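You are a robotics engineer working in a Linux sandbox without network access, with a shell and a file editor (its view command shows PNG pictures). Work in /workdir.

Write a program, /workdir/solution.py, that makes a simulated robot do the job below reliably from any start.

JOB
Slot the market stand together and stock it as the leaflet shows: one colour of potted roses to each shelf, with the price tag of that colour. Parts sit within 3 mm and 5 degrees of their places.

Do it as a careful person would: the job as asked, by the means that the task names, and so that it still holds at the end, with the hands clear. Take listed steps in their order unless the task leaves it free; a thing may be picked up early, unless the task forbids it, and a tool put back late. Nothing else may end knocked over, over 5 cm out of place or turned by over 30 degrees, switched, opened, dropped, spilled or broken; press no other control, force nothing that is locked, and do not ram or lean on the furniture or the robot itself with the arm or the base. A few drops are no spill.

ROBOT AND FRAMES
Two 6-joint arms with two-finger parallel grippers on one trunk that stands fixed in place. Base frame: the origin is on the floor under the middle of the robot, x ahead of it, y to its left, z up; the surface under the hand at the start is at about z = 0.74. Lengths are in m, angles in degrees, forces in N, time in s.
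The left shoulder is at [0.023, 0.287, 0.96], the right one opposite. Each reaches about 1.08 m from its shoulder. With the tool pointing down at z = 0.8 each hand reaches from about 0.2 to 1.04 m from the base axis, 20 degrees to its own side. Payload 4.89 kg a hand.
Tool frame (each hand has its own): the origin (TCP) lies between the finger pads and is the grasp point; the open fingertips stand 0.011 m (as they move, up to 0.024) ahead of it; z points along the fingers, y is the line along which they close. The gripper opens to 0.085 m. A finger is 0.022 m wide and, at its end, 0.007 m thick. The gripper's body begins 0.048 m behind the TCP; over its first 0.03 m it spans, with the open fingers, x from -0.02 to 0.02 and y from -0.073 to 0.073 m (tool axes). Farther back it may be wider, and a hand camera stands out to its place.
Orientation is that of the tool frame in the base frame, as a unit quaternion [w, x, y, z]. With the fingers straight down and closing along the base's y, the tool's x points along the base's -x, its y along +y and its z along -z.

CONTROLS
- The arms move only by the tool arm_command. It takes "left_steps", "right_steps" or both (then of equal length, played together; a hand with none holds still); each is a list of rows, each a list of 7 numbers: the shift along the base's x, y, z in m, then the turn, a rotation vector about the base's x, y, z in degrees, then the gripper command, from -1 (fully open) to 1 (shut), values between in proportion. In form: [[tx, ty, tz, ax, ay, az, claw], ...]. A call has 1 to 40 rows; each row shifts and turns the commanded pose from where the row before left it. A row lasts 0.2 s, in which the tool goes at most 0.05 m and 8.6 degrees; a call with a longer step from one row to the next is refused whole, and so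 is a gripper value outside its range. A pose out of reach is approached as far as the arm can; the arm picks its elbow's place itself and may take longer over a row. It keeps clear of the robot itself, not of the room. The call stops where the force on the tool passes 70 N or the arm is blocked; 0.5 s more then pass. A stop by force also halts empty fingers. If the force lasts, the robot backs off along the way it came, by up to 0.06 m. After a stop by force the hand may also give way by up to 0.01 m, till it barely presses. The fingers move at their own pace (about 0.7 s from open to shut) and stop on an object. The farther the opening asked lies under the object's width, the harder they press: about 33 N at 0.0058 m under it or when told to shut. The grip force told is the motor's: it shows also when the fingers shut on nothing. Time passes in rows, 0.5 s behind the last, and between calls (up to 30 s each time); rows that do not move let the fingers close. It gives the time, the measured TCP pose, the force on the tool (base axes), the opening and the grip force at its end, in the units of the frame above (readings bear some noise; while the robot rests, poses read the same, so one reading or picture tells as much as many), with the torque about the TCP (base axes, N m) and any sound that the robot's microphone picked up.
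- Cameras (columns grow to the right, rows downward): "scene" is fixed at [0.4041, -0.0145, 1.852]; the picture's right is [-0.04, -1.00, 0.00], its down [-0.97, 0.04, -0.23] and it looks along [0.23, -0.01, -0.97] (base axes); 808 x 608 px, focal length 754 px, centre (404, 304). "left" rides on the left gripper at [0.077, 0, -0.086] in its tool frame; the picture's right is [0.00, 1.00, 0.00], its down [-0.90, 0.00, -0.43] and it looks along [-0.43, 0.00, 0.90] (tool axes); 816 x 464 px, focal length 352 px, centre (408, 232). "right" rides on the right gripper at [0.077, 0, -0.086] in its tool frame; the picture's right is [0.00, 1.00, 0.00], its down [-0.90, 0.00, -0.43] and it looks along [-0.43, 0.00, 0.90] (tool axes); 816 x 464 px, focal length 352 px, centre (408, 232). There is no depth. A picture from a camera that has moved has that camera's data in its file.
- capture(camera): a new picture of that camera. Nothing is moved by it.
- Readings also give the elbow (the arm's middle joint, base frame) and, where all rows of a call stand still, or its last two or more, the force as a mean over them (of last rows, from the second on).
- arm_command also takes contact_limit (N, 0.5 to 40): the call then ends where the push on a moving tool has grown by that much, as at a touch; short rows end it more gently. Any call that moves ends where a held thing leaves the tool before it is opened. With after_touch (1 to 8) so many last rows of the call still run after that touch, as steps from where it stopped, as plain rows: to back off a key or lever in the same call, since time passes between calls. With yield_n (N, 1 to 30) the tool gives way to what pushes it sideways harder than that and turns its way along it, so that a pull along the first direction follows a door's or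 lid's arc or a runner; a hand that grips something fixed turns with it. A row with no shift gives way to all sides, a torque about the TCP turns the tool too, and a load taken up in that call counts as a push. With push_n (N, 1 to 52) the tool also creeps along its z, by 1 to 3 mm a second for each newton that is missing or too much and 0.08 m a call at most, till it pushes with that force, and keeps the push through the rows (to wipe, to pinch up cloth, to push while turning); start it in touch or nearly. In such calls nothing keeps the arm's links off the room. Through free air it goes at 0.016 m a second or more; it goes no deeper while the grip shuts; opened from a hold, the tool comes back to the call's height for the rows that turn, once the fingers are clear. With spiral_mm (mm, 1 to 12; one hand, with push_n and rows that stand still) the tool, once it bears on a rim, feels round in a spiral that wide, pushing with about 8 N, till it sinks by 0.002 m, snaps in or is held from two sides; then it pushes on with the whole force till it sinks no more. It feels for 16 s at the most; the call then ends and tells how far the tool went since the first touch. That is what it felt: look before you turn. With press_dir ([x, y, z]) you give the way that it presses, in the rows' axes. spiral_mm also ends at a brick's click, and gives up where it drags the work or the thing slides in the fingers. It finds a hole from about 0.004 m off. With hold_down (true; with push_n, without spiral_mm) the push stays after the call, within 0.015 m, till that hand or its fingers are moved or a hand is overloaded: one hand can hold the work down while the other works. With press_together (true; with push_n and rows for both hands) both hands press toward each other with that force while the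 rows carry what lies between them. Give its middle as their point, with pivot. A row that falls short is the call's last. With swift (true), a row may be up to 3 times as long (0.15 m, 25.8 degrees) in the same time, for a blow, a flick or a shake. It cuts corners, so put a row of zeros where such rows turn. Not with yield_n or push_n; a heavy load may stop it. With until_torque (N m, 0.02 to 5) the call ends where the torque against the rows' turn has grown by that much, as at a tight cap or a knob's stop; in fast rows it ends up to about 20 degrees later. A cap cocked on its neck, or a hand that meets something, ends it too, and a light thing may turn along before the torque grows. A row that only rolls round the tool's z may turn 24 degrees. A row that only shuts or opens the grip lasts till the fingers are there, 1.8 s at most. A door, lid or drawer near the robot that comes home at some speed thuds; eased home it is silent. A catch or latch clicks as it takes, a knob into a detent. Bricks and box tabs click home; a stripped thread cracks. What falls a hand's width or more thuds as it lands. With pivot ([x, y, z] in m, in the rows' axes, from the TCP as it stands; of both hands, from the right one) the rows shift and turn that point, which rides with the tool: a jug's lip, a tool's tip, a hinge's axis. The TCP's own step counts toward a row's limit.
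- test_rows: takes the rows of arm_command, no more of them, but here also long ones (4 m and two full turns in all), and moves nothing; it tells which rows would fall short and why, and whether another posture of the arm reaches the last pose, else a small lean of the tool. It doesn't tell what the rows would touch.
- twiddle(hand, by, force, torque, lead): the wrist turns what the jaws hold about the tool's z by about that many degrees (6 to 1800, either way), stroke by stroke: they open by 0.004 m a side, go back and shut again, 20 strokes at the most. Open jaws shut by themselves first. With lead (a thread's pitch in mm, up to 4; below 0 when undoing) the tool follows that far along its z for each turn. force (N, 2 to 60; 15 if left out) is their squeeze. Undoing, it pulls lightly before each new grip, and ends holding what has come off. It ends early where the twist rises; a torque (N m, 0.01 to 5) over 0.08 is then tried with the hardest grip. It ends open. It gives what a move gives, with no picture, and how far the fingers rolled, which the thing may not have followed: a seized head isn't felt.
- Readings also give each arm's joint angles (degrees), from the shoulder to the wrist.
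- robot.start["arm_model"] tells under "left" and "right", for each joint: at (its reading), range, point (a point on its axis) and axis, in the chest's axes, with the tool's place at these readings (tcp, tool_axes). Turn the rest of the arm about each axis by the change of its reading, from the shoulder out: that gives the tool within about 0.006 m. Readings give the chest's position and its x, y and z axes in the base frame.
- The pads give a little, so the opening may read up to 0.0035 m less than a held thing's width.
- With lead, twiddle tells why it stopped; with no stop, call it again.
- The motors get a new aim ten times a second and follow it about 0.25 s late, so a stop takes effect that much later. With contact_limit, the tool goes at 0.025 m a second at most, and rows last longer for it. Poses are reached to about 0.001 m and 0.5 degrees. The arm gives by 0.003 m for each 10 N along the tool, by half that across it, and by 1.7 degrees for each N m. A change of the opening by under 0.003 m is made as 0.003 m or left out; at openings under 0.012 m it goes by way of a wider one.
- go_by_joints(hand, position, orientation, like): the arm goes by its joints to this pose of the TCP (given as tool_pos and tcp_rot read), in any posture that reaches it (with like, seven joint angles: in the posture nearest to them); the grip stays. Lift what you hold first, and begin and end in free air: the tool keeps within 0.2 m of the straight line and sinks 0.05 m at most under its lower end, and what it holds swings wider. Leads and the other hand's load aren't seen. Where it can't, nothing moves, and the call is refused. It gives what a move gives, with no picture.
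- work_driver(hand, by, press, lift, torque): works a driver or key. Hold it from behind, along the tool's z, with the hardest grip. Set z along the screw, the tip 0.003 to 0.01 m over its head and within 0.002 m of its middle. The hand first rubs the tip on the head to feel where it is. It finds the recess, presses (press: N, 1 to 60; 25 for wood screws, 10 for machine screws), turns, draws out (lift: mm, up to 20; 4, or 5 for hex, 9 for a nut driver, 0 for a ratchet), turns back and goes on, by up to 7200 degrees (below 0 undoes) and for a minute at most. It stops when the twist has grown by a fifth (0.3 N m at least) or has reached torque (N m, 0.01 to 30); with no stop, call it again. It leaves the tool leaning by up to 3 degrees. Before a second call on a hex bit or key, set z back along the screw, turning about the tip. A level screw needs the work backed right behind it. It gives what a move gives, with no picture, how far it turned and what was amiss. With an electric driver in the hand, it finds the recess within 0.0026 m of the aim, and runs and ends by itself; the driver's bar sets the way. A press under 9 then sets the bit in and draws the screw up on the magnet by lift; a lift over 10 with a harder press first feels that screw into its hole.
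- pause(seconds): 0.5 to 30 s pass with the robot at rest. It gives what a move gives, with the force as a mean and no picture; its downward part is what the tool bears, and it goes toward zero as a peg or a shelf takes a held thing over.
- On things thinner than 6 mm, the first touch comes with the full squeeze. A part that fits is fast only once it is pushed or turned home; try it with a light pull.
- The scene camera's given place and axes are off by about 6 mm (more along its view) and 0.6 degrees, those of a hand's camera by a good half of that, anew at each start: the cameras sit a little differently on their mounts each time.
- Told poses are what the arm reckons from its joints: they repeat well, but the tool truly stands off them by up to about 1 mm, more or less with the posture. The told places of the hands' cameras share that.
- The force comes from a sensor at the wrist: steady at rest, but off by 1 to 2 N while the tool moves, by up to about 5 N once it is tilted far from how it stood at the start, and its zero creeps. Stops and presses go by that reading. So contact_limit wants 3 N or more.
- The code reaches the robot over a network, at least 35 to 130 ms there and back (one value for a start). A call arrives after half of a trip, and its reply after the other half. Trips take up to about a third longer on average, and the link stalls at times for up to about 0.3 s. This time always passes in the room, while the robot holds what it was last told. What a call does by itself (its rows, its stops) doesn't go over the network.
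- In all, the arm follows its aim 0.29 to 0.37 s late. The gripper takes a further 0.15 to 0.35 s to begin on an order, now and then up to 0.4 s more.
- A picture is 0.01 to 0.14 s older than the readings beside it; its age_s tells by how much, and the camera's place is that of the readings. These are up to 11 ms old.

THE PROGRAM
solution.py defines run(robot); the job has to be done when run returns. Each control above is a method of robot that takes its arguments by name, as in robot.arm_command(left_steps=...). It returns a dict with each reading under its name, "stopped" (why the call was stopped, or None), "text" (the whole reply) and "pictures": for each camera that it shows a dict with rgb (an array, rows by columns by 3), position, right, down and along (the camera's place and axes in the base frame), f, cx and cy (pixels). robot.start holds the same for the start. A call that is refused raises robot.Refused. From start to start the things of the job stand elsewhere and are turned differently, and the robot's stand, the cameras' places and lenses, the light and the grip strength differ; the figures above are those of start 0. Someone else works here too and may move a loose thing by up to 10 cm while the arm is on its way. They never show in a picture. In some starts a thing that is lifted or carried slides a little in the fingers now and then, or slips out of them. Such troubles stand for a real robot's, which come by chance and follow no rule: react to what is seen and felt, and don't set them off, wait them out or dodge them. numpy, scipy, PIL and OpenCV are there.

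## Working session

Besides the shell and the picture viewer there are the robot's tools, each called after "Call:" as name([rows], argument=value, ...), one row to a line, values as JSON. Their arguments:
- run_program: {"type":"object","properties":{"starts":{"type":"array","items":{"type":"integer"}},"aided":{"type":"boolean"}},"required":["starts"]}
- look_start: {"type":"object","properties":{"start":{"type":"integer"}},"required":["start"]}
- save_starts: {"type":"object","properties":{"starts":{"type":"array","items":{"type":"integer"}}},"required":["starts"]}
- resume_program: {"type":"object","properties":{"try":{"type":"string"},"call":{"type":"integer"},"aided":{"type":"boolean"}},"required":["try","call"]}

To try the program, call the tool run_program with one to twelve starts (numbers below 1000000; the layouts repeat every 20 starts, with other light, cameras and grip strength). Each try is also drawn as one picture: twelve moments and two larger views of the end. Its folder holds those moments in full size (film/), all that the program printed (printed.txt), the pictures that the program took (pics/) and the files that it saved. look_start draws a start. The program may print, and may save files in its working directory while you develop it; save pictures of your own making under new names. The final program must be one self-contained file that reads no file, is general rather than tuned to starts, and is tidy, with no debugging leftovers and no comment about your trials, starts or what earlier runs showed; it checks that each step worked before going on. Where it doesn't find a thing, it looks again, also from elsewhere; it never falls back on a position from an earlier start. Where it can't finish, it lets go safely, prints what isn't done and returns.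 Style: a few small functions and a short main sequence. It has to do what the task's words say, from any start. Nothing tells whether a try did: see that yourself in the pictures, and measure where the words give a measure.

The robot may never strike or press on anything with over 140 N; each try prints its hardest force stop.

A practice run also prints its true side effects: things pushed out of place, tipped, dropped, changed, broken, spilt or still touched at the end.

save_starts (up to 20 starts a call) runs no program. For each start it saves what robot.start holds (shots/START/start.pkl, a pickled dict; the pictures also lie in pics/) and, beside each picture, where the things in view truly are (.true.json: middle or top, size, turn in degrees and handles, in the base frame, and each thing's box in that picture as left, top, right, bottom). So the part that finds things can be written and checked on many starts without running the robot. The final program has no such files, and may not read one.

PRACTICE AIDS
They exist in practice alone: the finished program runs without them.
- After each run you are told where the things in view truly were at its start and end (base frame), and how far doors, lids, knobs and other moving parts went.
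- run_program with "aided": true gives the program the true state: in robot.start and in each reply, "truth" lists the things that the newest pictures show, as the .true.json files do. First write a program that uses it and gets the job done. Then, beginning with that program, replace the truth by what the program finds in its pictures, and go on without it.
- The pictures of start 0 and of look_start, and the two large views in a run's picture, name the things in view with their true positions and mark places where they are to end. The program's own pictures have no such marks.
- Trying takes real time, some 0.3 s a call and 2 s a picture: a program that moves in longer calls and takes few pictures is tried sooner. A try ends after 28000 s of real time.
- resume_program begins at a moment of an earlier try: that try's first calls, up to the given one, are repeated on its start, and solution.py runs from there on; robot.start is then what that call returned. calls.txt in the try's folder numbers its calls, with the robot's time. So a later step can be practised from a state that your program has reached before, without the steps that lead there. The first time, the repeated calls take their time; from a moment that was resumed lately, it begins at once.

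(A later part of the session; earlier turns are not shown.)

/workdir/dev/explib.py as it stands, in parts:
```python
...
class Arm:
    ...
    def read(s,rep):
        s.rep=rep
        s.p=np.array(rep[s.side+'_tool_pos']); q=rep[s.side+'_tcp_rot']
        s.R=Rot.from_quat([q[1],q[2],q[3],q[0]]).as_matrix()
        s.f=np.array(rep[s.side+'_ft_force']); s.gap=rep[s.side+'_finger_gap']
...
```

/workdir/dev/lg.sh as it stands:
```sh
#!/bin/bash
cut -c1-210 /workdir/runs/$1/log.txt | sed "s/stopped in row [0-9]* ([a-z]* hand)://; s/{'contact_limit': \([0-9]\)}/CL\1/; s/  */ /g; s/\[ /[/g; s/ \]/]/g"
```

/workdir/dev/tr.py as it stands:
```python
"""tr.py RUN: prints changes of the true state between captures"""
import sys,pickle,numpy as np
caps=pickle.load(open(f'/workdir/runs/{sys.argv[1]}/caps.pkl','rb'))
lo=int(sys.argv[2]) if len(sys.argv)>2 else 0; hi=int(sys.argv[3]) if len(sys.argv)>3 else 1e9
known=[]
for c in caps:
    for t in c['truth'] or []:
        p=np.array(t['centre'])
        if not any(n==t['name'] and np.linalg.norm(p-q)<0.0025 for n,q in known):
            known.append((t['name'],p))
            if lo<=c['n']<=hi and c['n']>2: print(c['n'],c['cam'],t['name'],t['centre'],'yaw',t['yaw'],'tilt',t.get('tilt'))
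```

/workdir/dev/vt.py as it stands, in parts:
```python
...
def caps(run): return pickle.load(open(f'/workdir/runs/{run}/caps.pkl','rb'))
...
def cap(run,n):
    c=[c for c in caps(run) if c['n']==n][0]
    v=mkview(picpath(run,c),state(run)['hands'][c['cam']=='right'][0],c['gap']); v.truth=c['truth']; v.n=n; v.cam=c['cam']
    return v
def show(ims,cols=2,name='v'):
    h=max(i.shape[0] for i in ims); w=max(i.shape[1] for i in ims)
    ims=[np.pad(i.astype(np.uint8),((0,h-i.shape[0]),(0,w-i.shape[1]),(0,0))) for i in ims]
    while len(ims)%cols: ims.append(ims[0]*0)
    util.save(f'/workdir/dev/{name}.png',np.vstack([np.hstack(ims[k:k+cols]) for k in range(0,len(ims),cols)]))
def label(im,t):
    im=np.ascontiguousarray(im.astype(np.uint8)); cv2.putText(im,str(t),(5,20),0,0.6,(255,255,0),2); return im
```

View /workdir/dev/v.png

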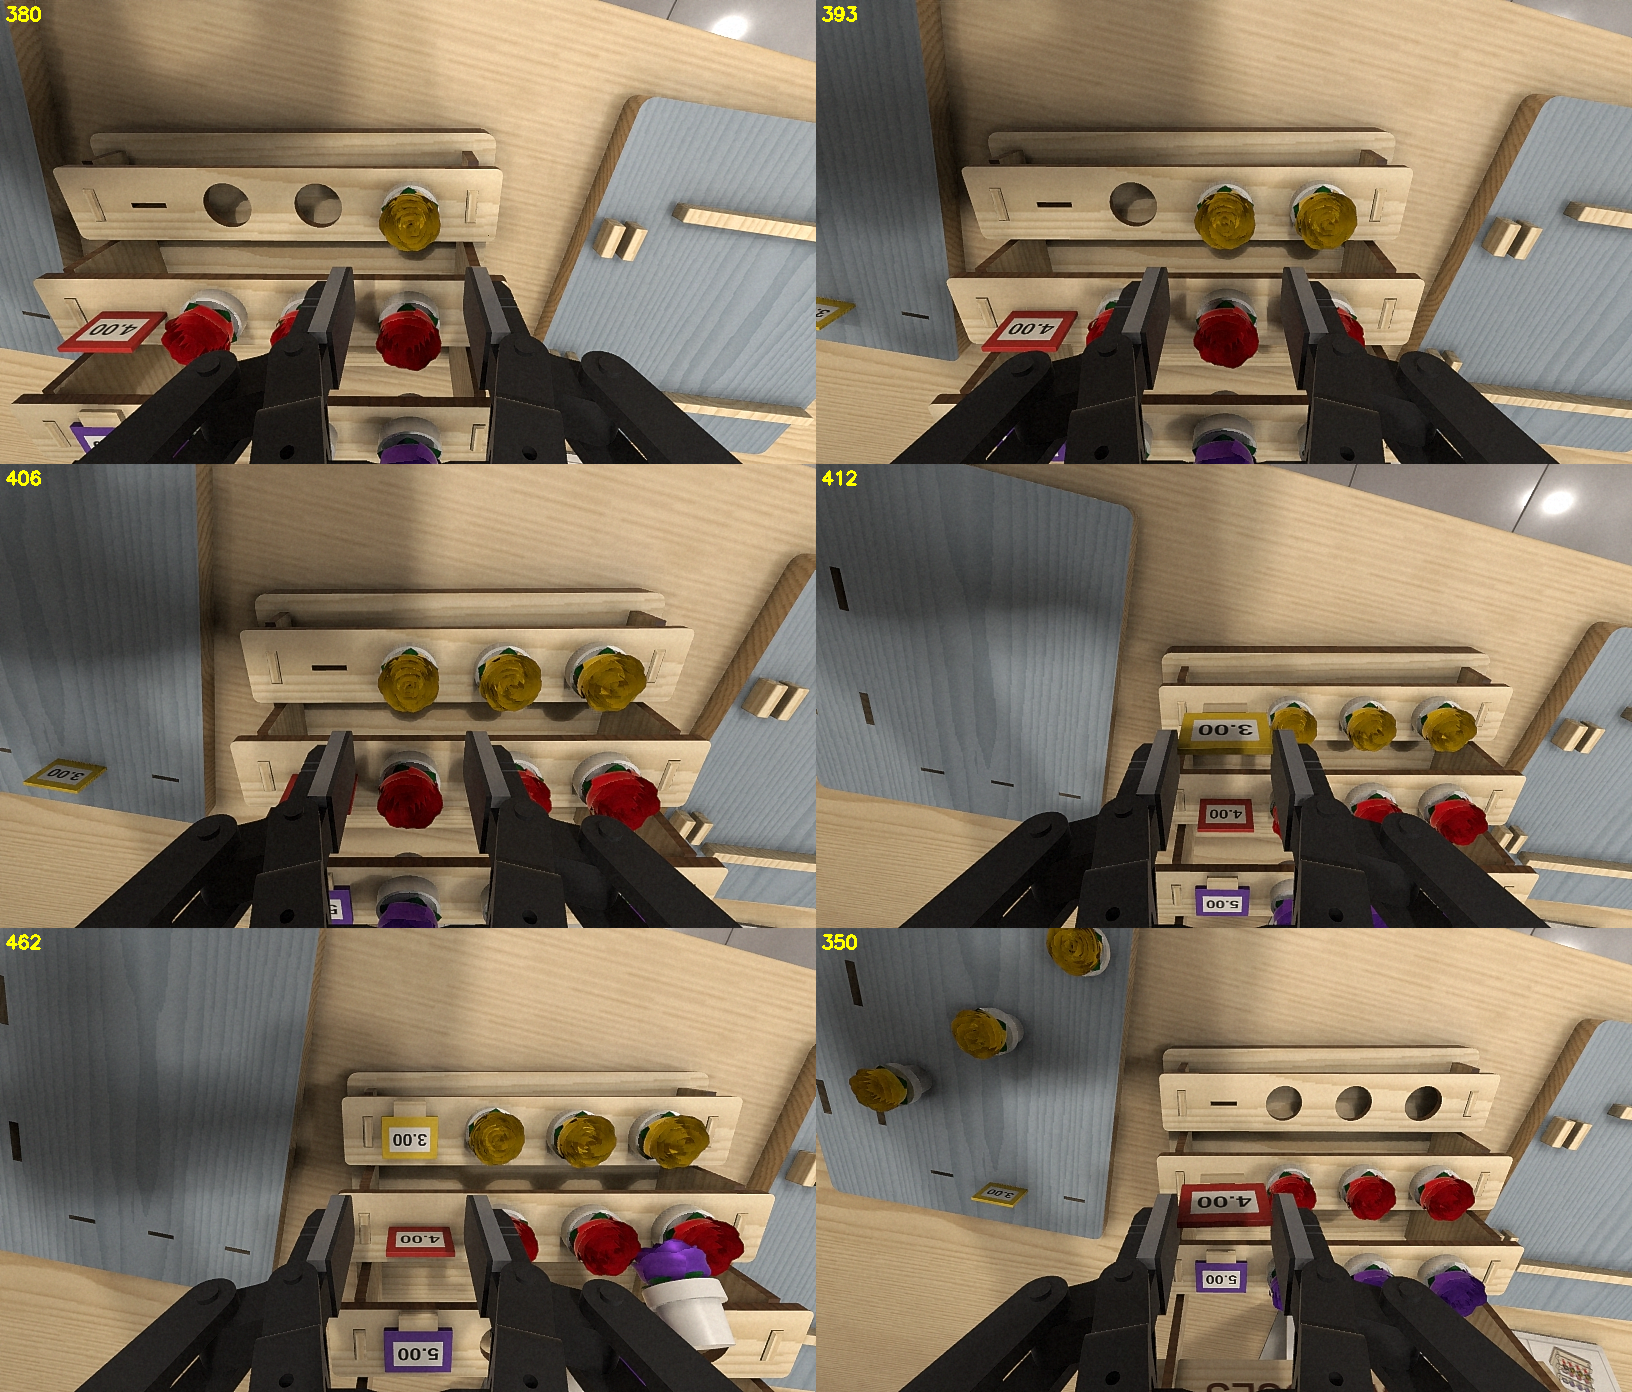

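```bash
cd /workdir; dev/lg.sh 014_start0 | awk '/^\[414 /,/^\[462 /' | cut -c1-150; for s in 0 2 8 13 15 3; do echo $s; grep -n -i "thud\|sound\|click" runs/014_start$s/log.txt | cut -c1-260; done
```

```text
[414 654] r 15 CL5 [654.4 -104.2 854.1] F [1. -0.8 0.] M [0.11 0.13 -0.01] gap 35.9 
[414 654] insert err [0.68 0.21 16.69 -0.01 -0.14 0.15]
[415 656] r 8 CL4 e [1.4 0.3 8.9 -0. -0.1 0.2] F [1.3 -0.8 0.7] M [0.14 0.14 -0.01] gap 35.9 TOUCH
[416 656] r 1 e [-0.3 0. 9.2 0.1 -0.2 -0.3] F [2.2 1.1 4.4] M [0.02 0.09 0.] gap 35.9 
[417 657] r 1 e [0.9 -0.1 9.1 0. -0. -0.4] F [-0.1 0. 5.] M [0.05 0.14 -0.02] gap 35.9 
[418 658] r 1 e [0.6 -0.1 9.1 -0. -0.3 -0.3] F [1.4 -0.6 4.4] M [0.03 0.04 0.] gap 35.9 
[419 659] r 1 e [-0.6 0.3 9. -0. -0.3 -0.4] F [1.4 -1.4 4.6] M [0.02 0.07 0.01] gap 35.9 
[420 660] r 1 e [-1.1 -0.1 9. 0.1 -0.2 -0.3] F [1.4 1. 4.1] M [0.09 0.03 0.01] gap 35.9 
[421 661] r 1 e [-0.8 -0.4 9.2 0.2 -0.1 -0.3] F [0.6 1.5 4.5] M [0.09 0.15 -0.01] gap 35.9 
[422 662] r 1 e [-0. -0.9 9.1 0.2 -0. -0.3] F [-0.5 1.1 3.9] M [0.12 0.15 -0.02] gap 35.9 
[423 663] r 1 e [1.1 -0.4 8.8 0.1 -0.1 -0.4] F [0.3 -0.2 3.7] M [0.07 0.18 -0.01] gap 35.9 
[424 664] r 1 e [2.3 -0.1 8.5 0. -0. -0.4] F [0.5 0.1 3.7] M [0.02 0.2 -0.02] gap 35.9 
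[425 664] r 1 e [1.7 0.6 8.6 -0.2 -0.2 -0.4] F [1.7 -2.5 4.5] M [0.01 0.17 0.] gap 35.9 
[426 665] r 1 e [0.9 1.2 8.8 -0.2 -0.3 -0.4] F [1.8 -2.3 4.2] M [0.06 0.09 -0.01] gap 35.9 
[427 666] r 1 e [-1. 0.9 8.9 -0. -0.3 -0.4] F [2.8 -1. 3.5] M [0.02 0.1 -0.01] gap 35.9 
[428 667] r 1 e [-2.1 0.4 9.2 0.1 -0.2 -0.3] F [2.2 1.1 4.3] M [0.12 0.12 -0.02] gap 35.9 
[429 668] r 1 e [-2. -0.9 9. 0.2 -0.1 -0.3] F [1.9 1.7 4.6] M [0.15 0.24 -0.03] gap 35.9 
[430 669] r 1 e [-0.2 -2.2 8.9 0.2 -0. -0.4] F [0.5 0.8 3.6] M [0.09 0.27 -0.02] gap 35.9 
[431 670] r 1 e [0.8 -1.7 8.8 0. -0. -0.4] F [0.8 0.5 3.2] M [0.1 0.3 -0.04] gap 35.9 
[432 670] r 1 e [2.2 -1. 8.1 -0.1 -0. -0.3] F [1.3 -1.7 4.] M [0.04 0.22 -0.01] gap 35.9 
[433 671] r 1 e [3.6 -0.5 7.6 -0. -0.1 -0.3] F [2. -1.8 3.2] M [0.15 0.08 -0.02] gap 35.9 
[434 672] r 1 e [2.4 1. 7.7 -0.2 -0. -0.3] F [1.8 -2.3 3.3] M [0.06 0.19 0.] gap 35.9 
[435 673] r 1 e [0.6 2.8 7.7 -0. -0.1 -0.3] F [2.2 -2.2 2.4] M [0.09 0.21 -0.01] gap 35.9 
[436 674] r 1 e [-1. 3.3 7.9 -0. -0.3 -0.3] F [2.8 -1.1 2.3] M [0.11 0.17 -0.02] gap 35.9 
[437 675] r 1 e [-3.7 2.1 8. 0.1 -0.2 -0.3] F [3.1 0. 2.7] M [0.14 0.21 -0.02] gap 35.9 
[438 676] r 1 e [-4.1 0.6 8.1 0.2 -0.1 -0.3] F [1.8 0.4 3.] M [0.24 0.2 -0.04] gap 35.9 
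[439 677] r 1 e [-3.8 -2. 8.2 0.1 -0. -0.3] F [1. 0.5 3.9] M [0.23 0.31 -0.07] gap 35.9 
[440 678] r 1 e [-2.1 -3.8 8.1 0.1 -0. -0.3] F [0.9 1. 3.1] M [0.12 0.33 -0.03] gap 35.9 
[441 678] r 1 e [0.7 -3.9 7.3 0.1 -0. -0.3] F [0.1 -0.6 1.4] M [0.17 0.17 -0.05] gap 35.9 
[442 680] r 5 CL4 e [1.1 -3.7 6.6 0.1 -0.1 -0.3] F [1.3 -0.6 -0.1] M [0.09 0.19 -0.01] gap 35.9 TOUCH
[443 680] r 1 e [0.8 -3.5 6.3 -0.2 0.3 0.2] F [1.8 -1.2 3.8] M [0.13 0.27 -0.02] gap 35.9 
[444 681] r 1 e [2.2 -3.3 5.6 -0.1 0.3 0.2] F [1.1 -0.6 3.6] M [0.13 0.18 -0.03] gap 35.9 
[445 682] r 1 e [1.5 -2. 5.5 -0.2 0.3 0.2] F [1.6 -1.2 2.4] M [0.2 0.15 -0.03] gap 35.9 
[446 683] r 1 e [0.8 -2. 5.8 -0.2 0.2 0.2] F [2.1 -1. 2.] M [0.09 0.11 -0.01] gap 35.9 
[447 684] r 1 e [-0.4 -2.8 5.8 -0. 0.2 0.2] F [1.9 -0.3 2.1] M [0.2 0.12 -0.02] gap 35.9 
[448 685] r 1 e [0.3 -3.8 5.6 0. 0.4 0.] F [0.6 0.1 2.1] M [0.22 0.2 -0.08] gap 35.9 
[449 686] r 1 e [0.8 -3.8 5. -0.1 0.3 0.] F [0.8 0.4 2.2] M [0.09 0.23 -0.04] gap 35.9 
[450 687] r 4 CL4 e [1.5 -4. 4.1 -0.1 0.3 0.] F [1.4 -0.4 0.] M [0.06 0.19 -0.02] gap 35.9 TOUCH
[451 688] r 1 e [1.5 -4.2 3.8 -0. -0.3 0.] F [1.5 0.9 2.2] M [0.11 0.19 -0.03] gap 35.9 
[452 689] r 1 e [2.5 -4. 3. -0. -0.3 0.] F [1.2 -0.5 2.8] M [0.17 0.18 -0.04] gap 35.9 
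[453 690] r 1 e [2.5 -3.9 2.9 -0. -0.1 0.] F [0.5 -0.9 2.1] M [0.12 0.11 -0.02] gap 35.9 
[454 691] r 1 e [1.7 -3.8 2.8 -0. -0.3 0.] F [2.2 -1.3 2.6] M [0.17 0.12 -0.02] gap 35.9 
[455 692] r 1 e [0.6 -3.8 2.7 -0.1 -0.3 0.2] F [1.6 -1.1 2.7] M [0.13 0.09 -0.01] gap 35.9 heard: thud
[456 692] r 1 e [1.3 -4.7 2.7 -0. -0.1 0.] F [0.4 0.8 2.5] M [0.06 0.17 -0.03] gap 35.9 
[457 693] r 1 e [2.3 -5.9 2.6 -0. -0. 0.] F [1.3 -0.6 0.2] M [0.08 0.22 -0.01] gap 35.9 
[458 695] r 3 CL4 e [2.6 -5.6 1.8 -0. -0.1 0.] F [1.5 -0.8 -0.3] M [0.1 0.21 -0.03] gap 35.9 TOUCH
[458 695] inserted [2.58 -5.59 1.79 -0.02 -0.14 0.04]
[459 696] r 1 [656.4 -110. 839.3] F [1.6 -0.7 -0.3] M [0.1 0.25 -0.03] gap 42.2 
[462 698] capture right #80 gap 42.2
0
508:[455 692]     r 1  e [ 0.6 -3.8  2.7 -0.1 -0.3  0.2] F [ 1.6 -1.1  2.7] M [ 0.13  0.09 -0.01] gap 35.9  heard: thud
2
8
13
15
307:[233 463]     r 2  [726.2 -62.4 982. ] F [0.  0.  0.4] M [-0.01  0.01  0.02] gap 24.1 stopped in row 2 (right hand): the held thing left the tool; the commanded pose is now the measured one heard: thud
615:[530 890]     r 11  [ 575.8 -103.4  929. ] F [0.8 0.  0.5] M [0.02 0.11 0.01] gap 32.8 stopped in row 11 (right hand): the held thing left the tool; the commanded pose is now the measured one heard: thud
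3
```

```bash
cd /workdir; python3 - <<'E'
exec(open('/workdir/dev/vt.py').read())
a=cv2.imread('runs/014_start0/film/11_806s.png')[:,:,::-1]; print(a.shape)
b=cv2.resize(a[150:400,280:560],None,fx=2.5,fy=2.5,interpolation=cv2.INTER_CUBIC)
show([b,label(cap('014_start0',470).rgb,470)])
for c in caps('014_start0'):
    if c['n'] in (464,470,476,487):
        print(c['n'],[(t['centre'],t['tilt']) for t in c['truth'] if 'rose' in t['name'] and (t['tilt']>5 or t['centre'][2]>0.85)])
E
```

```text
(400, 640, 3)
464 [([0.723, 0.009, 0.875], 84), ([0.823, 0.02, 0.756], 90)]
470 [([0.723, 0.009, 0.875], 84), ([0.823, 0.02, 0.756], 90)]
476 [([0.723, 0.009, 0.875], 84), ([0.823, 0.02, 0.756], 90)]
487 [([0.723, 0.009, 0.875], 84), ([0.823, 0.02, 0.756], 90)]
```

View /workdir/dev/v.png

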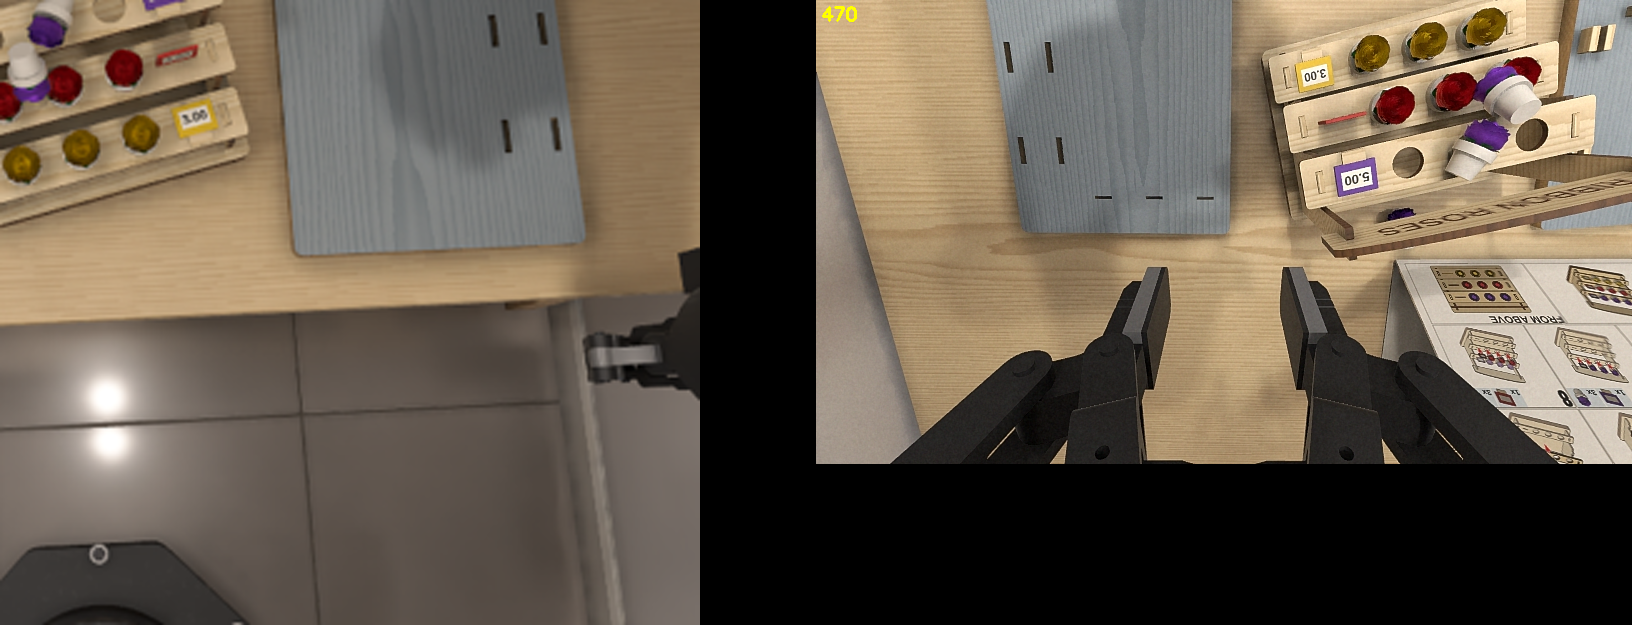

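```bash
cd /workdir; dev/lg.sh 014_start3 | grep -v "r 1 e \|capture" | cut -c1-190 | head -70
```

```text
[7 7] fit FOOT 1 q=0.95 d [3.07 -0.31 4.47 0. 0. 0.14] at [756.9 -67.9 762.5 97.8] 
[7 7] fit FOOT 1 q=0.49 d [-0.33 -0.02 3.43 0. 0. 0.16] at [754.1 -47.3 761.4 97.8] 
[7 7] fit FOOT 1 q=0.43 d [-5.05 0.54 3.37 0. 0. 0.29] at [759.9 -89.9 761.4 -82.2] 
[7 7] fit FOOT 1 q=0.36 d [-2.51 -1.36 -0.13 0. 0. 1.61] at [692.4 169.5 757.9 92.2] 
[7 7] fit FOOT 1 q=0.30 d [0.74 -3.5 -3.32 0. 0. -0.98] at [760.4 232.9 754.7 92.5] 
[7 7] fit FOOT 1 q=0.35 d [0.85 1.75 -3.5 0. 0. 0.33] at [689.2 229.8 754.5 92.4] 
[7 7] fit FOOT 1 q=0.35 d [-0.13 1.15 0.45 0. 0. 2.81] at [761.9 174.8 758.5 97.7] 
[7 7] fit FOOT 1 q=0.29 d [-0.56 1.46 0.27 0. 0. 1.55] at [804.4 206.4 758.3 3.] 
[17 26] fit FOOT 5 q=0.89 d [0.1 1.43 -1.51 0. 0. 0.24] at [758.3 -67.8 756.5 -81.9] [-1.95 -0.37 4.34 -0.02 0.34 -0.18]
[17 26] fit FOOT 6 q=0.91 d [-0. 0.01 -0.09 0. 0. -0.16] at [758.3 -67.8 756.4 -82.1] [-1.82 -0.38 4.41 -0.01 0.29 -0.03]
[24 36] fit FOOT 1 q=0.91 d [1.15 1.13 0.76 0. 0. 0.08] at [758.7 -73. 758.8 97.8] 
[24 36] fit FOOT 1 q=0.34 d [1.92 -1.4 0.72 0. 0. 0.25] at [755.9 -52.1 758.7 -82.3] 
[24 36] fit FOOT 1 q=0.42 d [0.27 -1.38 0.59 0. 0. 0.32] at [857.7 -59.5 758.6 -82.2] 
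[24 36] fit FOOT 1 q=0.42 d [-0.69 -1.58 0.72 0. 0. 0.06] at [659.7 -86.5 758.7 97.7] 
[24 36] fit FOOT 1 q=0.33 d [1.33 0.53 0.62 0. 0. 0.1] at [766.7 -132.3 758.6 -82.4] 
[24 36] fit FOOT 1 q=0.43 d [4.19 0.77 0.74 0. 0. -1.34] at [761.6 -94. 758.7 97.8] 
[24 36] fit FOOT 1 q=0.26 d [-0.79 -1.64 0.56 0. 0. 3.03] at [752.3 -25.3 758.6 -82.3] 
[24 36] fit FOOT 1 q=0.45 d [0.89 -0.55 0.81 0. 0. -1.34] at [736.4 -76. 758.8 97.8] 
[34 49] fit FOOT 5 q=0.89 d [-4.55 1.14 0.75 0. 0. 0.28] at [759.2 -68.4 758.8 -82.] [3.34 0.52 0.57 -0.03 0.26 -0.23]
[34 49] fit FOOT 6 q=0.88 d [0.02 -0.01 0.02 0. 0. -0.13] at [759.2 -68.4 758.8 -82.1] [3.87 0.53 0.56 -0.03 0.14 -0.13]
[34 49] fit SHELF 16 q=0.66 d [-0.56 -0.9 -1.14 0. 0. 0.64] at [720.5 327.1 768.9 2.4] 
[34 49] fit SHELF 16 q=0.64 d [0.2 0.57 -0.34 0. 0. 0.57] at [727.2 181.6 769.7 2.3] 
[34 49] fit SHELF 16 q=0.66 d [-0.27 1.32 -0.36 0. 0. 0.57] at [723.7 254.3 769.6 2.3] 
[34 49] fit SIGN 16 q=0.62 d [0.02 -1.26 -0.43 0. 0. 0.35] at [730.1 113.7 757.6 2.3] 
[34 49] fit SIDE 16 q=0.79 d [-0.04 -0.49 0.59 0. 0. 0.47] at [735.5 -491. 758.6 -83.4] 
[34 49] fit SIDE 16 q=0.79 d [0.27 0.31 0.69 0. 0. 0.48] at [730.3 -446.2 758.7 -83.4] 
[34 49] stock 16 43s {'yellow rose': [[699, -283, 758, 0], [674, -340, 758, 0], [599, -285, 758, 0]], 'red rose': [[742, -332, 758, 0], [579, -421, 758, 0], [588, -483, 758, 0]], 'purple ros
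[34 49] ===== side [-110. 0. 0.]
[34 49] plan 0.0 right at [730. -446. 758. -83.] grasp [0. 29. 104. 0. -0. 90.] tool [759. -443. 862. 0. -0. 7.]
[36 71] fit SIDE 1 q=0.71 d [-0.31 0.56 0.31 0. 0. -0.12] at [730.9 -445.9 758.3 -83.5] 
[37 74] r 13 CL6 [760.6 -442.1 862.3] F [0.1 -0.1 -0.1] M [0. 0.02 0.] gap 20.0 
[38 76] r 1 [760.6 -442.3 862.3] F [0.1 -0.8 -0.1] M [-0.11 0.01 0.05] gap 6.0 
[40 80] fit held SIDE 1 q=0.67 d [-0.58 0.38 0.02 0.03 -0.01 0.21] at [725.7 39.2 954.4 -172.4] 
[40 80] fit held SIDE 1 q=0.77 d [-1.09 0.38 6.9 0.09 0.51 0.24] at [726.2 39.3 947.6 -172.4] 
[40 80] fit stand 1 q=0.95 d [0.29 -0.06 0.66 -0.07 -0.05 0.02] at [759.2 -68.7 758.7 -82.1] 
[42 85] r 15 CL5 [773.9 44.1 878.4] F [-1.5 0.3 -0.6] M [0.01 0.1 -0.03] gap 6.0 
[42 85] insert err [0.4 0.01 16.28 0.22 0.39 0.12]
[43 86] r 8 CL4 e [0.8 0.1 11.7 0.1 0. 0.1] F [-0.3 0. 0.2] M [0.01 0. -0.03] gap 6.0 TOUCH
[71 112] TROUBLE in insert it does not go in
[71 112] TROUBLE in put it does not go in
[73 114] fit held SIDE 1 q=0.71 d [1.05 0.15 0.05 -0.14 0.02 0.18] at [722.7 37.4 954.6 -172.] 
[73 114] fit held SIDE 1 q=0.80 d [0.29 0.14 4.62 -0.21 0.91 0.12] at [723.4 37.5 950. -171.9] 
[73 114] fit stand 1 q=0.88 d [-0.8 0.23 0.64 -0.01 0.03 -0.04] at [759.3 -67.8 758.6 -82.1] 
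[75 118] r 15 CL5 [774.8 45. 878.1] F [0.1 0.3 -0.2] M [-0.05 -0.01 -0.05] gap 6.0 
[75 118] insert err [0.02 0.14 15.93 -0.11 0.16 -0.14]
[76 120] r 8 CL4 e [-0.2 0.5 11.1 -0.1 0.2 -0.] F [0.3 -0.1 0.6] M [0.02 0.03 -0.01] gap 6.0 TOUCH
[104 146] TROUBLE in insert it does not go in
[104 146] TROUBLE in put it does not go in
[106 147] fit held SIDE 1 q=0.78 d [0.16 -0.02 0.04 -0.07 -0. -0.07] at [724.8 37.7 954.4 -171.7] 
[106 147] fit held SIDE 1 q=0.84 d [-1.04 -0.06 10.37 -0.09 1.59 -0.09] at [726. 37.8 944.1 -171.7] 
[106 147] fit stand 1 q=0.93 d [-0.42 1.27 0.83 0. -0.02 -0.13] at [760.5 -67.3 758.8 -82.2] 
[108 152] r 15 CL5 [776.8 45.5 878.] F [-0.8 0.2 -0.8] M [0.03 -0.04 -0.07] gap 6.0 
[108 152] insert err [0.41 0.01 15.87 -0.01 0.06 -0.05]
[109 154] r 8 CL4 e [0.4 0.2 11.1 -0. -0.1 -0.1] F [-0.8 0.1 0.9] M [0.02 -0.1 -0.06] gap 6.0 TOUCH
[137 180] TROUBLE in insert it does not go in
[137 180] TROUBLE in put it does not go in
[139 181] fit held SIDE 1 q=0.78 d [-0.17 0.02 0.03 0.01 -0.01 0.02] at [726.4 38.4 954.8 -171.8] 
[139 181] fit held SIDE 1 q=0.85 d [-1.76 -0.06 4.08 -0.06 1.59 0.02] at [728. 38.5 950.7 -171.8] 
[139 181] fit stand 1 q=0.95 d [0.38 1.39 0.66 -0.02 0.05 -0.01] at [762. -67.4 758.7 -82.3] 
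[141 186] r 15 CL5 [777.3 45.1 878.] F [-0.1 0.2 -0.8] M [-0.01 0.01 0.] gap 6.0 
[141 186] insert err [-0.41 -0.07 15.78 -0.06 -0.09 0.06]
[142 188] r 8 CL4 e [-0.1 -0.1 10. -0.1 -0.2 0.1] F [-0.5 0.1 1.6] M [0. -0.06 0.01] gap 6.0 TOUCH
[170 213] TROUBLE in insert it does not go in
[170 213] TROUBLE in put it does not go in
[172 219] r 10 CL4 [761.4 -443.6 871.4] F [0.1 -0.3 0.9] M [0.09 0.02 -0.03] gap 6.0 TOUCH
[173 221] r 1 [761.4 -443.6 871.4] F [0.2 -0.8 0.4] M [0.11 0.05 0.01] gap 20.0 
```

```bash
cd /workdir; dev/lg.sh 014_start15 | awk '/^\[1[5-9][0-9] /,/^\[262 /' | grep -v "r 1 e \|capture" | cut -c1-190 | tail -52; dev/lg.sh 014_start15 | awk '/===== yellow tag/,/^\[54[0-9] /' | cut -c1-190;  python3 dev/tr.py 014_start15 150 300
```

```text
[181 372] l 14 CL6 [637.7 160.1 810.1] F [0. 0.2 -0.1] M [-0.03 -0.01 0.01] gap 20.4 
[182 373] l 1 [637.7 160.5 810.1] F [-0.4 2. 0.] M [0.04 -0.01 0.05] gap 5.9 
[184 378] fit held SIGN 1 q=0.98 d [-2.74 -0.06 -0.01 -0.04 -0.04 0.02] at [767.1 61.4 1059.2 87.8] 
[184 378] fit held SIGN 1 q=1.00 d [-1.75 -0.09 -0.78 -0.01 -0.5 0.03] at [767.2 62.4 1060. 87.8] 
[184 378] fit stand 1 q=0.82 d [-0.2 0.12 -0.76 -0.09 0.07 -0.02] at [688.6 -30.1 757.2 -92.2] 
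[186 383] l 15 CL5 [766.9 18.1 985.] F [0.1 -0.2 -0.3] M [0.06 0.01 0.] gap 5.9 
[186 383] insert err [-0. 0.21 29.14 -0.18 0.03 0.07]
[187 386] l 13 CL4 e [0.2 0.5 0.3 0.1 -0.1 0.1] F [0.3 0.4 2.6] M [0.17 -0.01 -0.01] gap 5.9 
[187 386] inserted [0.2 0.51 0.34 0.06 -0.06 0.07]
[188 387] l 1 [767.3 18.3 955.1] F [-0.1 0.3 0.6] M [-0.04 -0.02 0.] gap 19.9 
[191 392] fit stand 1 q=0.80 d [0.16 -0.11 -1.09 0.03 0.04 0.09] at [688.5 -30.3 756.9 -92.1] 
[191 392] fit SIGN 1 q=0.88 d [0.35 -0.18 0.06 0.21 -0.16 -0.01] at [764.4 -33.5 902.9 -92.1] 
[200 404] fit TAG 4 q=0.75 d [-0.92 0.17 0.84 0. 0. 1.] at [811.1 -277.1 758.8 -86.] 
[200 404] fit TAG 4 q=0.76 d [1.33 1.39 0.85 0. 0. 1.64] at [815.5 -339.3 758.9 -85.3] 
[200 404] fit TAG 4 q=0.68 d [-0.27 1.12 0.18 0. 0. 0.62] at [806.1 -214.7 758.2 -86.4] 
[200 404] stock 4 1s {'yellow rose': [[559, -219, 758, 0], [653, -303, 758, 0], [894, -545, 740, 0]], 'red rose': [[573, -401, 758, 0], [731, -284, 758, 0], [739, -334, 758, 0]], 'purple ros
[200 404] ===== purple rose [-74. 38. 86.]
[200 404] plan 0.5 right at [559. -293. 758. 0.] grasp [-0. -0. 43. 0. -0. 90.] tool [559. -293. 801. -0. -0. -0.]
[202 408] sighted purple rose [1.16 -0.06 0.]
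[203 411] r 14 CL6 [559.6 -292.8 800.9] F [0. -0.3 0.5] M [0.05 0. 0.04] gap 42.0 
[204 413] r 1 [559.6 -292.8 801.] F [-0.1 -0.4 1.1] M [0.06 0.03 0.04] gap 31.9 
[206 416] fit stand 1 q=0.81 d [-1.56 1.26 0.7 0.12 -0.01 0.03] at [689.8 -28.8 758.7 -92.1] 
[208 421] r 15 CL5 [729.6 43.5 909.6] F [0.6 -0.5 0.5] M [0.08 0.1 0.02] gap 31.9 
[208 421] insert err [-0.33 -0.29 22.56 0.11 0.05 0.13]
[209 424] r 11 CL4 e [-0.2 -0.2 -0.1 -0. -0.1 0.1] F [1.9 0.1 1.4] M [0. 0.05 0.04] gap 31.9 
[209 424] inserted [-0.23 -0.19 -0.14 -0. -0.06 0.13]
[210 425] r 1 [729.6 43.5 886.4] F [0.5 -0.1 0.8] M [0.04 0.08 0.01] gap 42.0 
[213 428] fit stand 1 q=0.82 d [-0.1 -0.04 0.48 -0.06 0.04 -0.] at [689.8 -28.7 758.5 -92.1] 
[213 428] sighted purple rose [-0.4 -0.38 0.]
[213 428] ===== purple rose [-21. 38. 86.]
[213 428] plan 1.4 right at [657. -222. 758. 0.] grasp [-0. -0. 43. 0. -0. 90.] tool [657. -222. 801. -0. -0. -0.]
[215 430] sighted purple rose [0.83 0.23 0.]
[216 434] r 14 CL6 [656.4 -221.5 801.9] F [0.4 -0.1 0.7] M [0.02 0.06 0.05] gap 42.0 
[217 436] r 1 [656.5 -221.4 802.] F [0.3 -0.4 0.8] M [0.08 0.05 0.04] gap 31.9 
[219 438] fit stand 1 q=0.79 d [0.23 0.21 0.38 0.04 -0.02 -0.03] at [690. -28.9 758.4 -92.1] 
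[221 443] r 15 CL5 [727. -9. 911.2] F [0.3 -0.3 1.] M [0.04 0.05 0.02] gap 31.9 
[221 443] insert err [-0.69 0.36 23.17 -0.14 -0.19 0.17]
[222 446] r 11 CL4 e [-0.5 0.6 0.3 -0.1 -0.2 0.2] F [1.1 -0.2 1.4] M [0.04 0.04 0.03] gap 31.9 
[222 446] inserted [-0.49 0.56 0.27 -0.14 -0.19 0.17]
[223 447] r 1 [727.1 -9.2 888.2] F [0.5 -0.4 1.1] M [0.06 0.06 0.03] gap 42.8 
[226 450] fit stand 1 q=0.82 d [-0.34 -0.3 0.6 -0.08 0.07 0.04] at [689.7 -28.6 758.6 -92.1] 
[226 450] sighted purple rose [-0.51 -0. 0.]
[226 450] ===== purple rose [32. 38. 86.]
[226 450] plan 1.6 right at [666. -345. 758. 0.] grasp [-0. -0. 43. 0. -0. 90.] tool [666. -345. 801. -0. -0. -30.]
[228 453] sighted purple rose [0.85 -0.69 0.]
[229 456] r 14 CL6 [666.5 -345.7 802.2] F [0.4 -0.4 1.1] M [0.05 0.08 0.04] gap 42.3 
[230 458] r 1 [666.5 -345.7 802.2] F [0.2 -0.1 1.2] M [0.02 0.03 0.03] gap 31.1 
[232 460] fit stand 1 q=0.77 d [0.06 0.33 0.52 0.04 0.02 -0.04] at [690. -28.6 758.5 -92.1] 
[233 463] r 2 [726.2 -62.4 982.] F [0. 0. 0.4] M [-0.01 0.01 0.02] gap 24.1 the held thing left the tool; the commanded pose is now the measured one heard: thud
[234 466] r 15 CL5 [726.2 -62.2 910.1] F [0.6 0.2 0.6] M [-0.04 0.1 0.03] gap 28.8 
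[234 466] insert err [-0.02 0.05 21.96 0.23 -0.01 -0.07]
[235 468] r 11 CL4 e [0.4 -0.1 19.4 0.2 -0. -0.1] F [0.6 -0.5 1.1] M [0.05 0.1 0.04] gap 29.1 TOUCH
[525 876] ===== yellow tag [78. -62. 32.]
[525 876] plan 0.0 right at [811. -277. 758. -86.] grasp [-0. -0. 45. 0. -0. 90.] tool [811. -277. 803. 0. -0. 4.]
[527 882] capture right #84 gap 41.7
[527 882] fit TAG 1 q=0.68 d [-0.43 -0.2 0.11 0. 0. 0.18] at [810.9 -276.7 758.1 -85.8] 
[528 886] r 14 CL6 [811.2 -276.7 805.] F [0.4 -0.1 0.4] M [0.02 0.05 0.04] gap 41.7 
[529 887] r 1 [811.3 -276.7 805.1] F [0.3 -0.3 0.6] M [0.04 0.03 0.03] gap 36.1 
[530 890] r 11 [575.8 -103.4 929.] F [0.8 0. 0.5] M [0.02 0.11 0.01] gap 32.8 the held thing left the tool; the commanded pose is now the measured one heard: thud
[530 890] TROUBLE in put it slipped out of the fingers
[532 892] capture right #85 gap 33.3
[534 894] capture right #86 gap 33.3
[536 896] capture right #87 gap 33.3
[538 899] capture right #88 gap 33.3
[538 899] stock 4 1s {'yellow rose': [], 'red rose': [], 'purple rose': [], 'yellow tag': []} LACKS ['yellow rose', 'yellow tag']
[540 902] capture right #89 gap 33.3
153 left stand shelf [0.728, 0.018, 0.947] yaw -92.0 tilt 0
170 left stand shelf [0.728, -0.03, 0.859] yaw -92.0 tilt 0
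206 right potted rose [0.678, 0.044, 0.967] yaw -158.0 tilt 0
213 right potted rose [0.729, 0.044, 0.868] yaw -158.0 tilt 0
219 right potted rose [0.676, -0.007, 0.967] yaw -87.0 tilt 1
226 right potted rose [0.727, -0.009, 0.868] yaw -86.0 tilt 0
```

```bash
cd /workdir; dev/lg.sh 014_start15 | awk '/^\[235 /,/===== purple tag/' | grep -v "r 1 e " | cut -c1-230 | head -50; python3 - <<'E'
exec(open('/workdir/dev/vt.py').read())
R='014_start15'
ns=[c['n'] for c in caps(R) if 226<c['n']<290]; print(ns)
show([label(cap(R,n).rgb,n) for n in (228,232)+tuple(ns[2:4])]+[label(cap(R,n).rgb,n) for n in (532,536)])
E
```

```text
[235 468] r 11 CL4 e [0.4 -0.1 19.4 0.2 -0. -0.1] F [0.6 -0.5 1.1] M [0.05 0.1 0.04] gap 29.1 TOUCH
[263 493] TROUBLE in insert it does not go in
[263 493] TROUBLE in put it does not go in
[265 496] capture right #34 gap 28.8
[267 498] capture right #35 gap 28.8
[269 499] capture right #36 gap 28.8
[271 502] capture right #37 gap 28.8
[271 502] stock 4 0s {'yellow rose': [[559, -220, 758, 0], [653, -302, 758, 0], [894, -545, 740, 0]], 'red rose': [[572, -401, 758, 0], [731, -284, 758, 0], [738, -334, 758, 0]], 'purple rose': [[729, -62, 844,
[271 502] plan 2.9 right at [729. -62. 844. 0.] grasp [-0. -0. 43. 0. -0. 90.] tool [729. -62. 886. -0. -0. -0.]
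[273 505] capture right #38 gap 41.7
[273 505] sighted purple rose [0.51 -0.67 0.]
[274 509] r 14 CL6 [728.6 -62.9 886.4] F [0.2 0.3 0.7] M [-0.02 0.06 0.04] gap 41.7 
[275 510] r 1 [728.6 -62.8 886.5] F [0.2 0.1 0.4] M [-0.01 0.07 0.03] gap 31.9 
[277 512] capture right #39 gap 31.9
[277 512] fit stand 1 q=0.78 d [0.38 0.06 0.62 -0.08 -0.06 0.09] at [690.1 -29. 758.6 -92.] 
[279 517] r 15 CL5 [726. -62.6 909.4] F [0.5 -0.3 0.5] M [0.06 0.08 0.04] gap 31.9 
[279 517] insert err [-0.43 -0.16 22.71 0.17 -0.2 0.18]
[280 520] r 11 CL4 e [-0. 0. -0.3 0.2 -0.2 0.2] F [0.7 -0.3 2.5] M [0.05 0.04 0.03] gap 31.9 
[280 520] inserted [-0.03 0.04 -0.29 0.17 -0.2 0.18]
[281 521] r 1 [726.2 -62.4 886.2] F [0. 0. 0.9] M [-0.01 0.02 0.04] gap 42.0 
[284 524] capture right #40 gap 42.0
[284 524] fit stand 1 q=0.80 d [-0.21 -0.28 0.64 0.03 -0.02 -0.01] at [689.8 -28.8 758.6 -92.] 
[284 524] sighted purple rose [-0.63 -0.38 0.]
[284 524] ===== purple tag [78. 38. 104.]
[228, 232, 265, 267, 269, 271, 273, 277, 284, 286]
```

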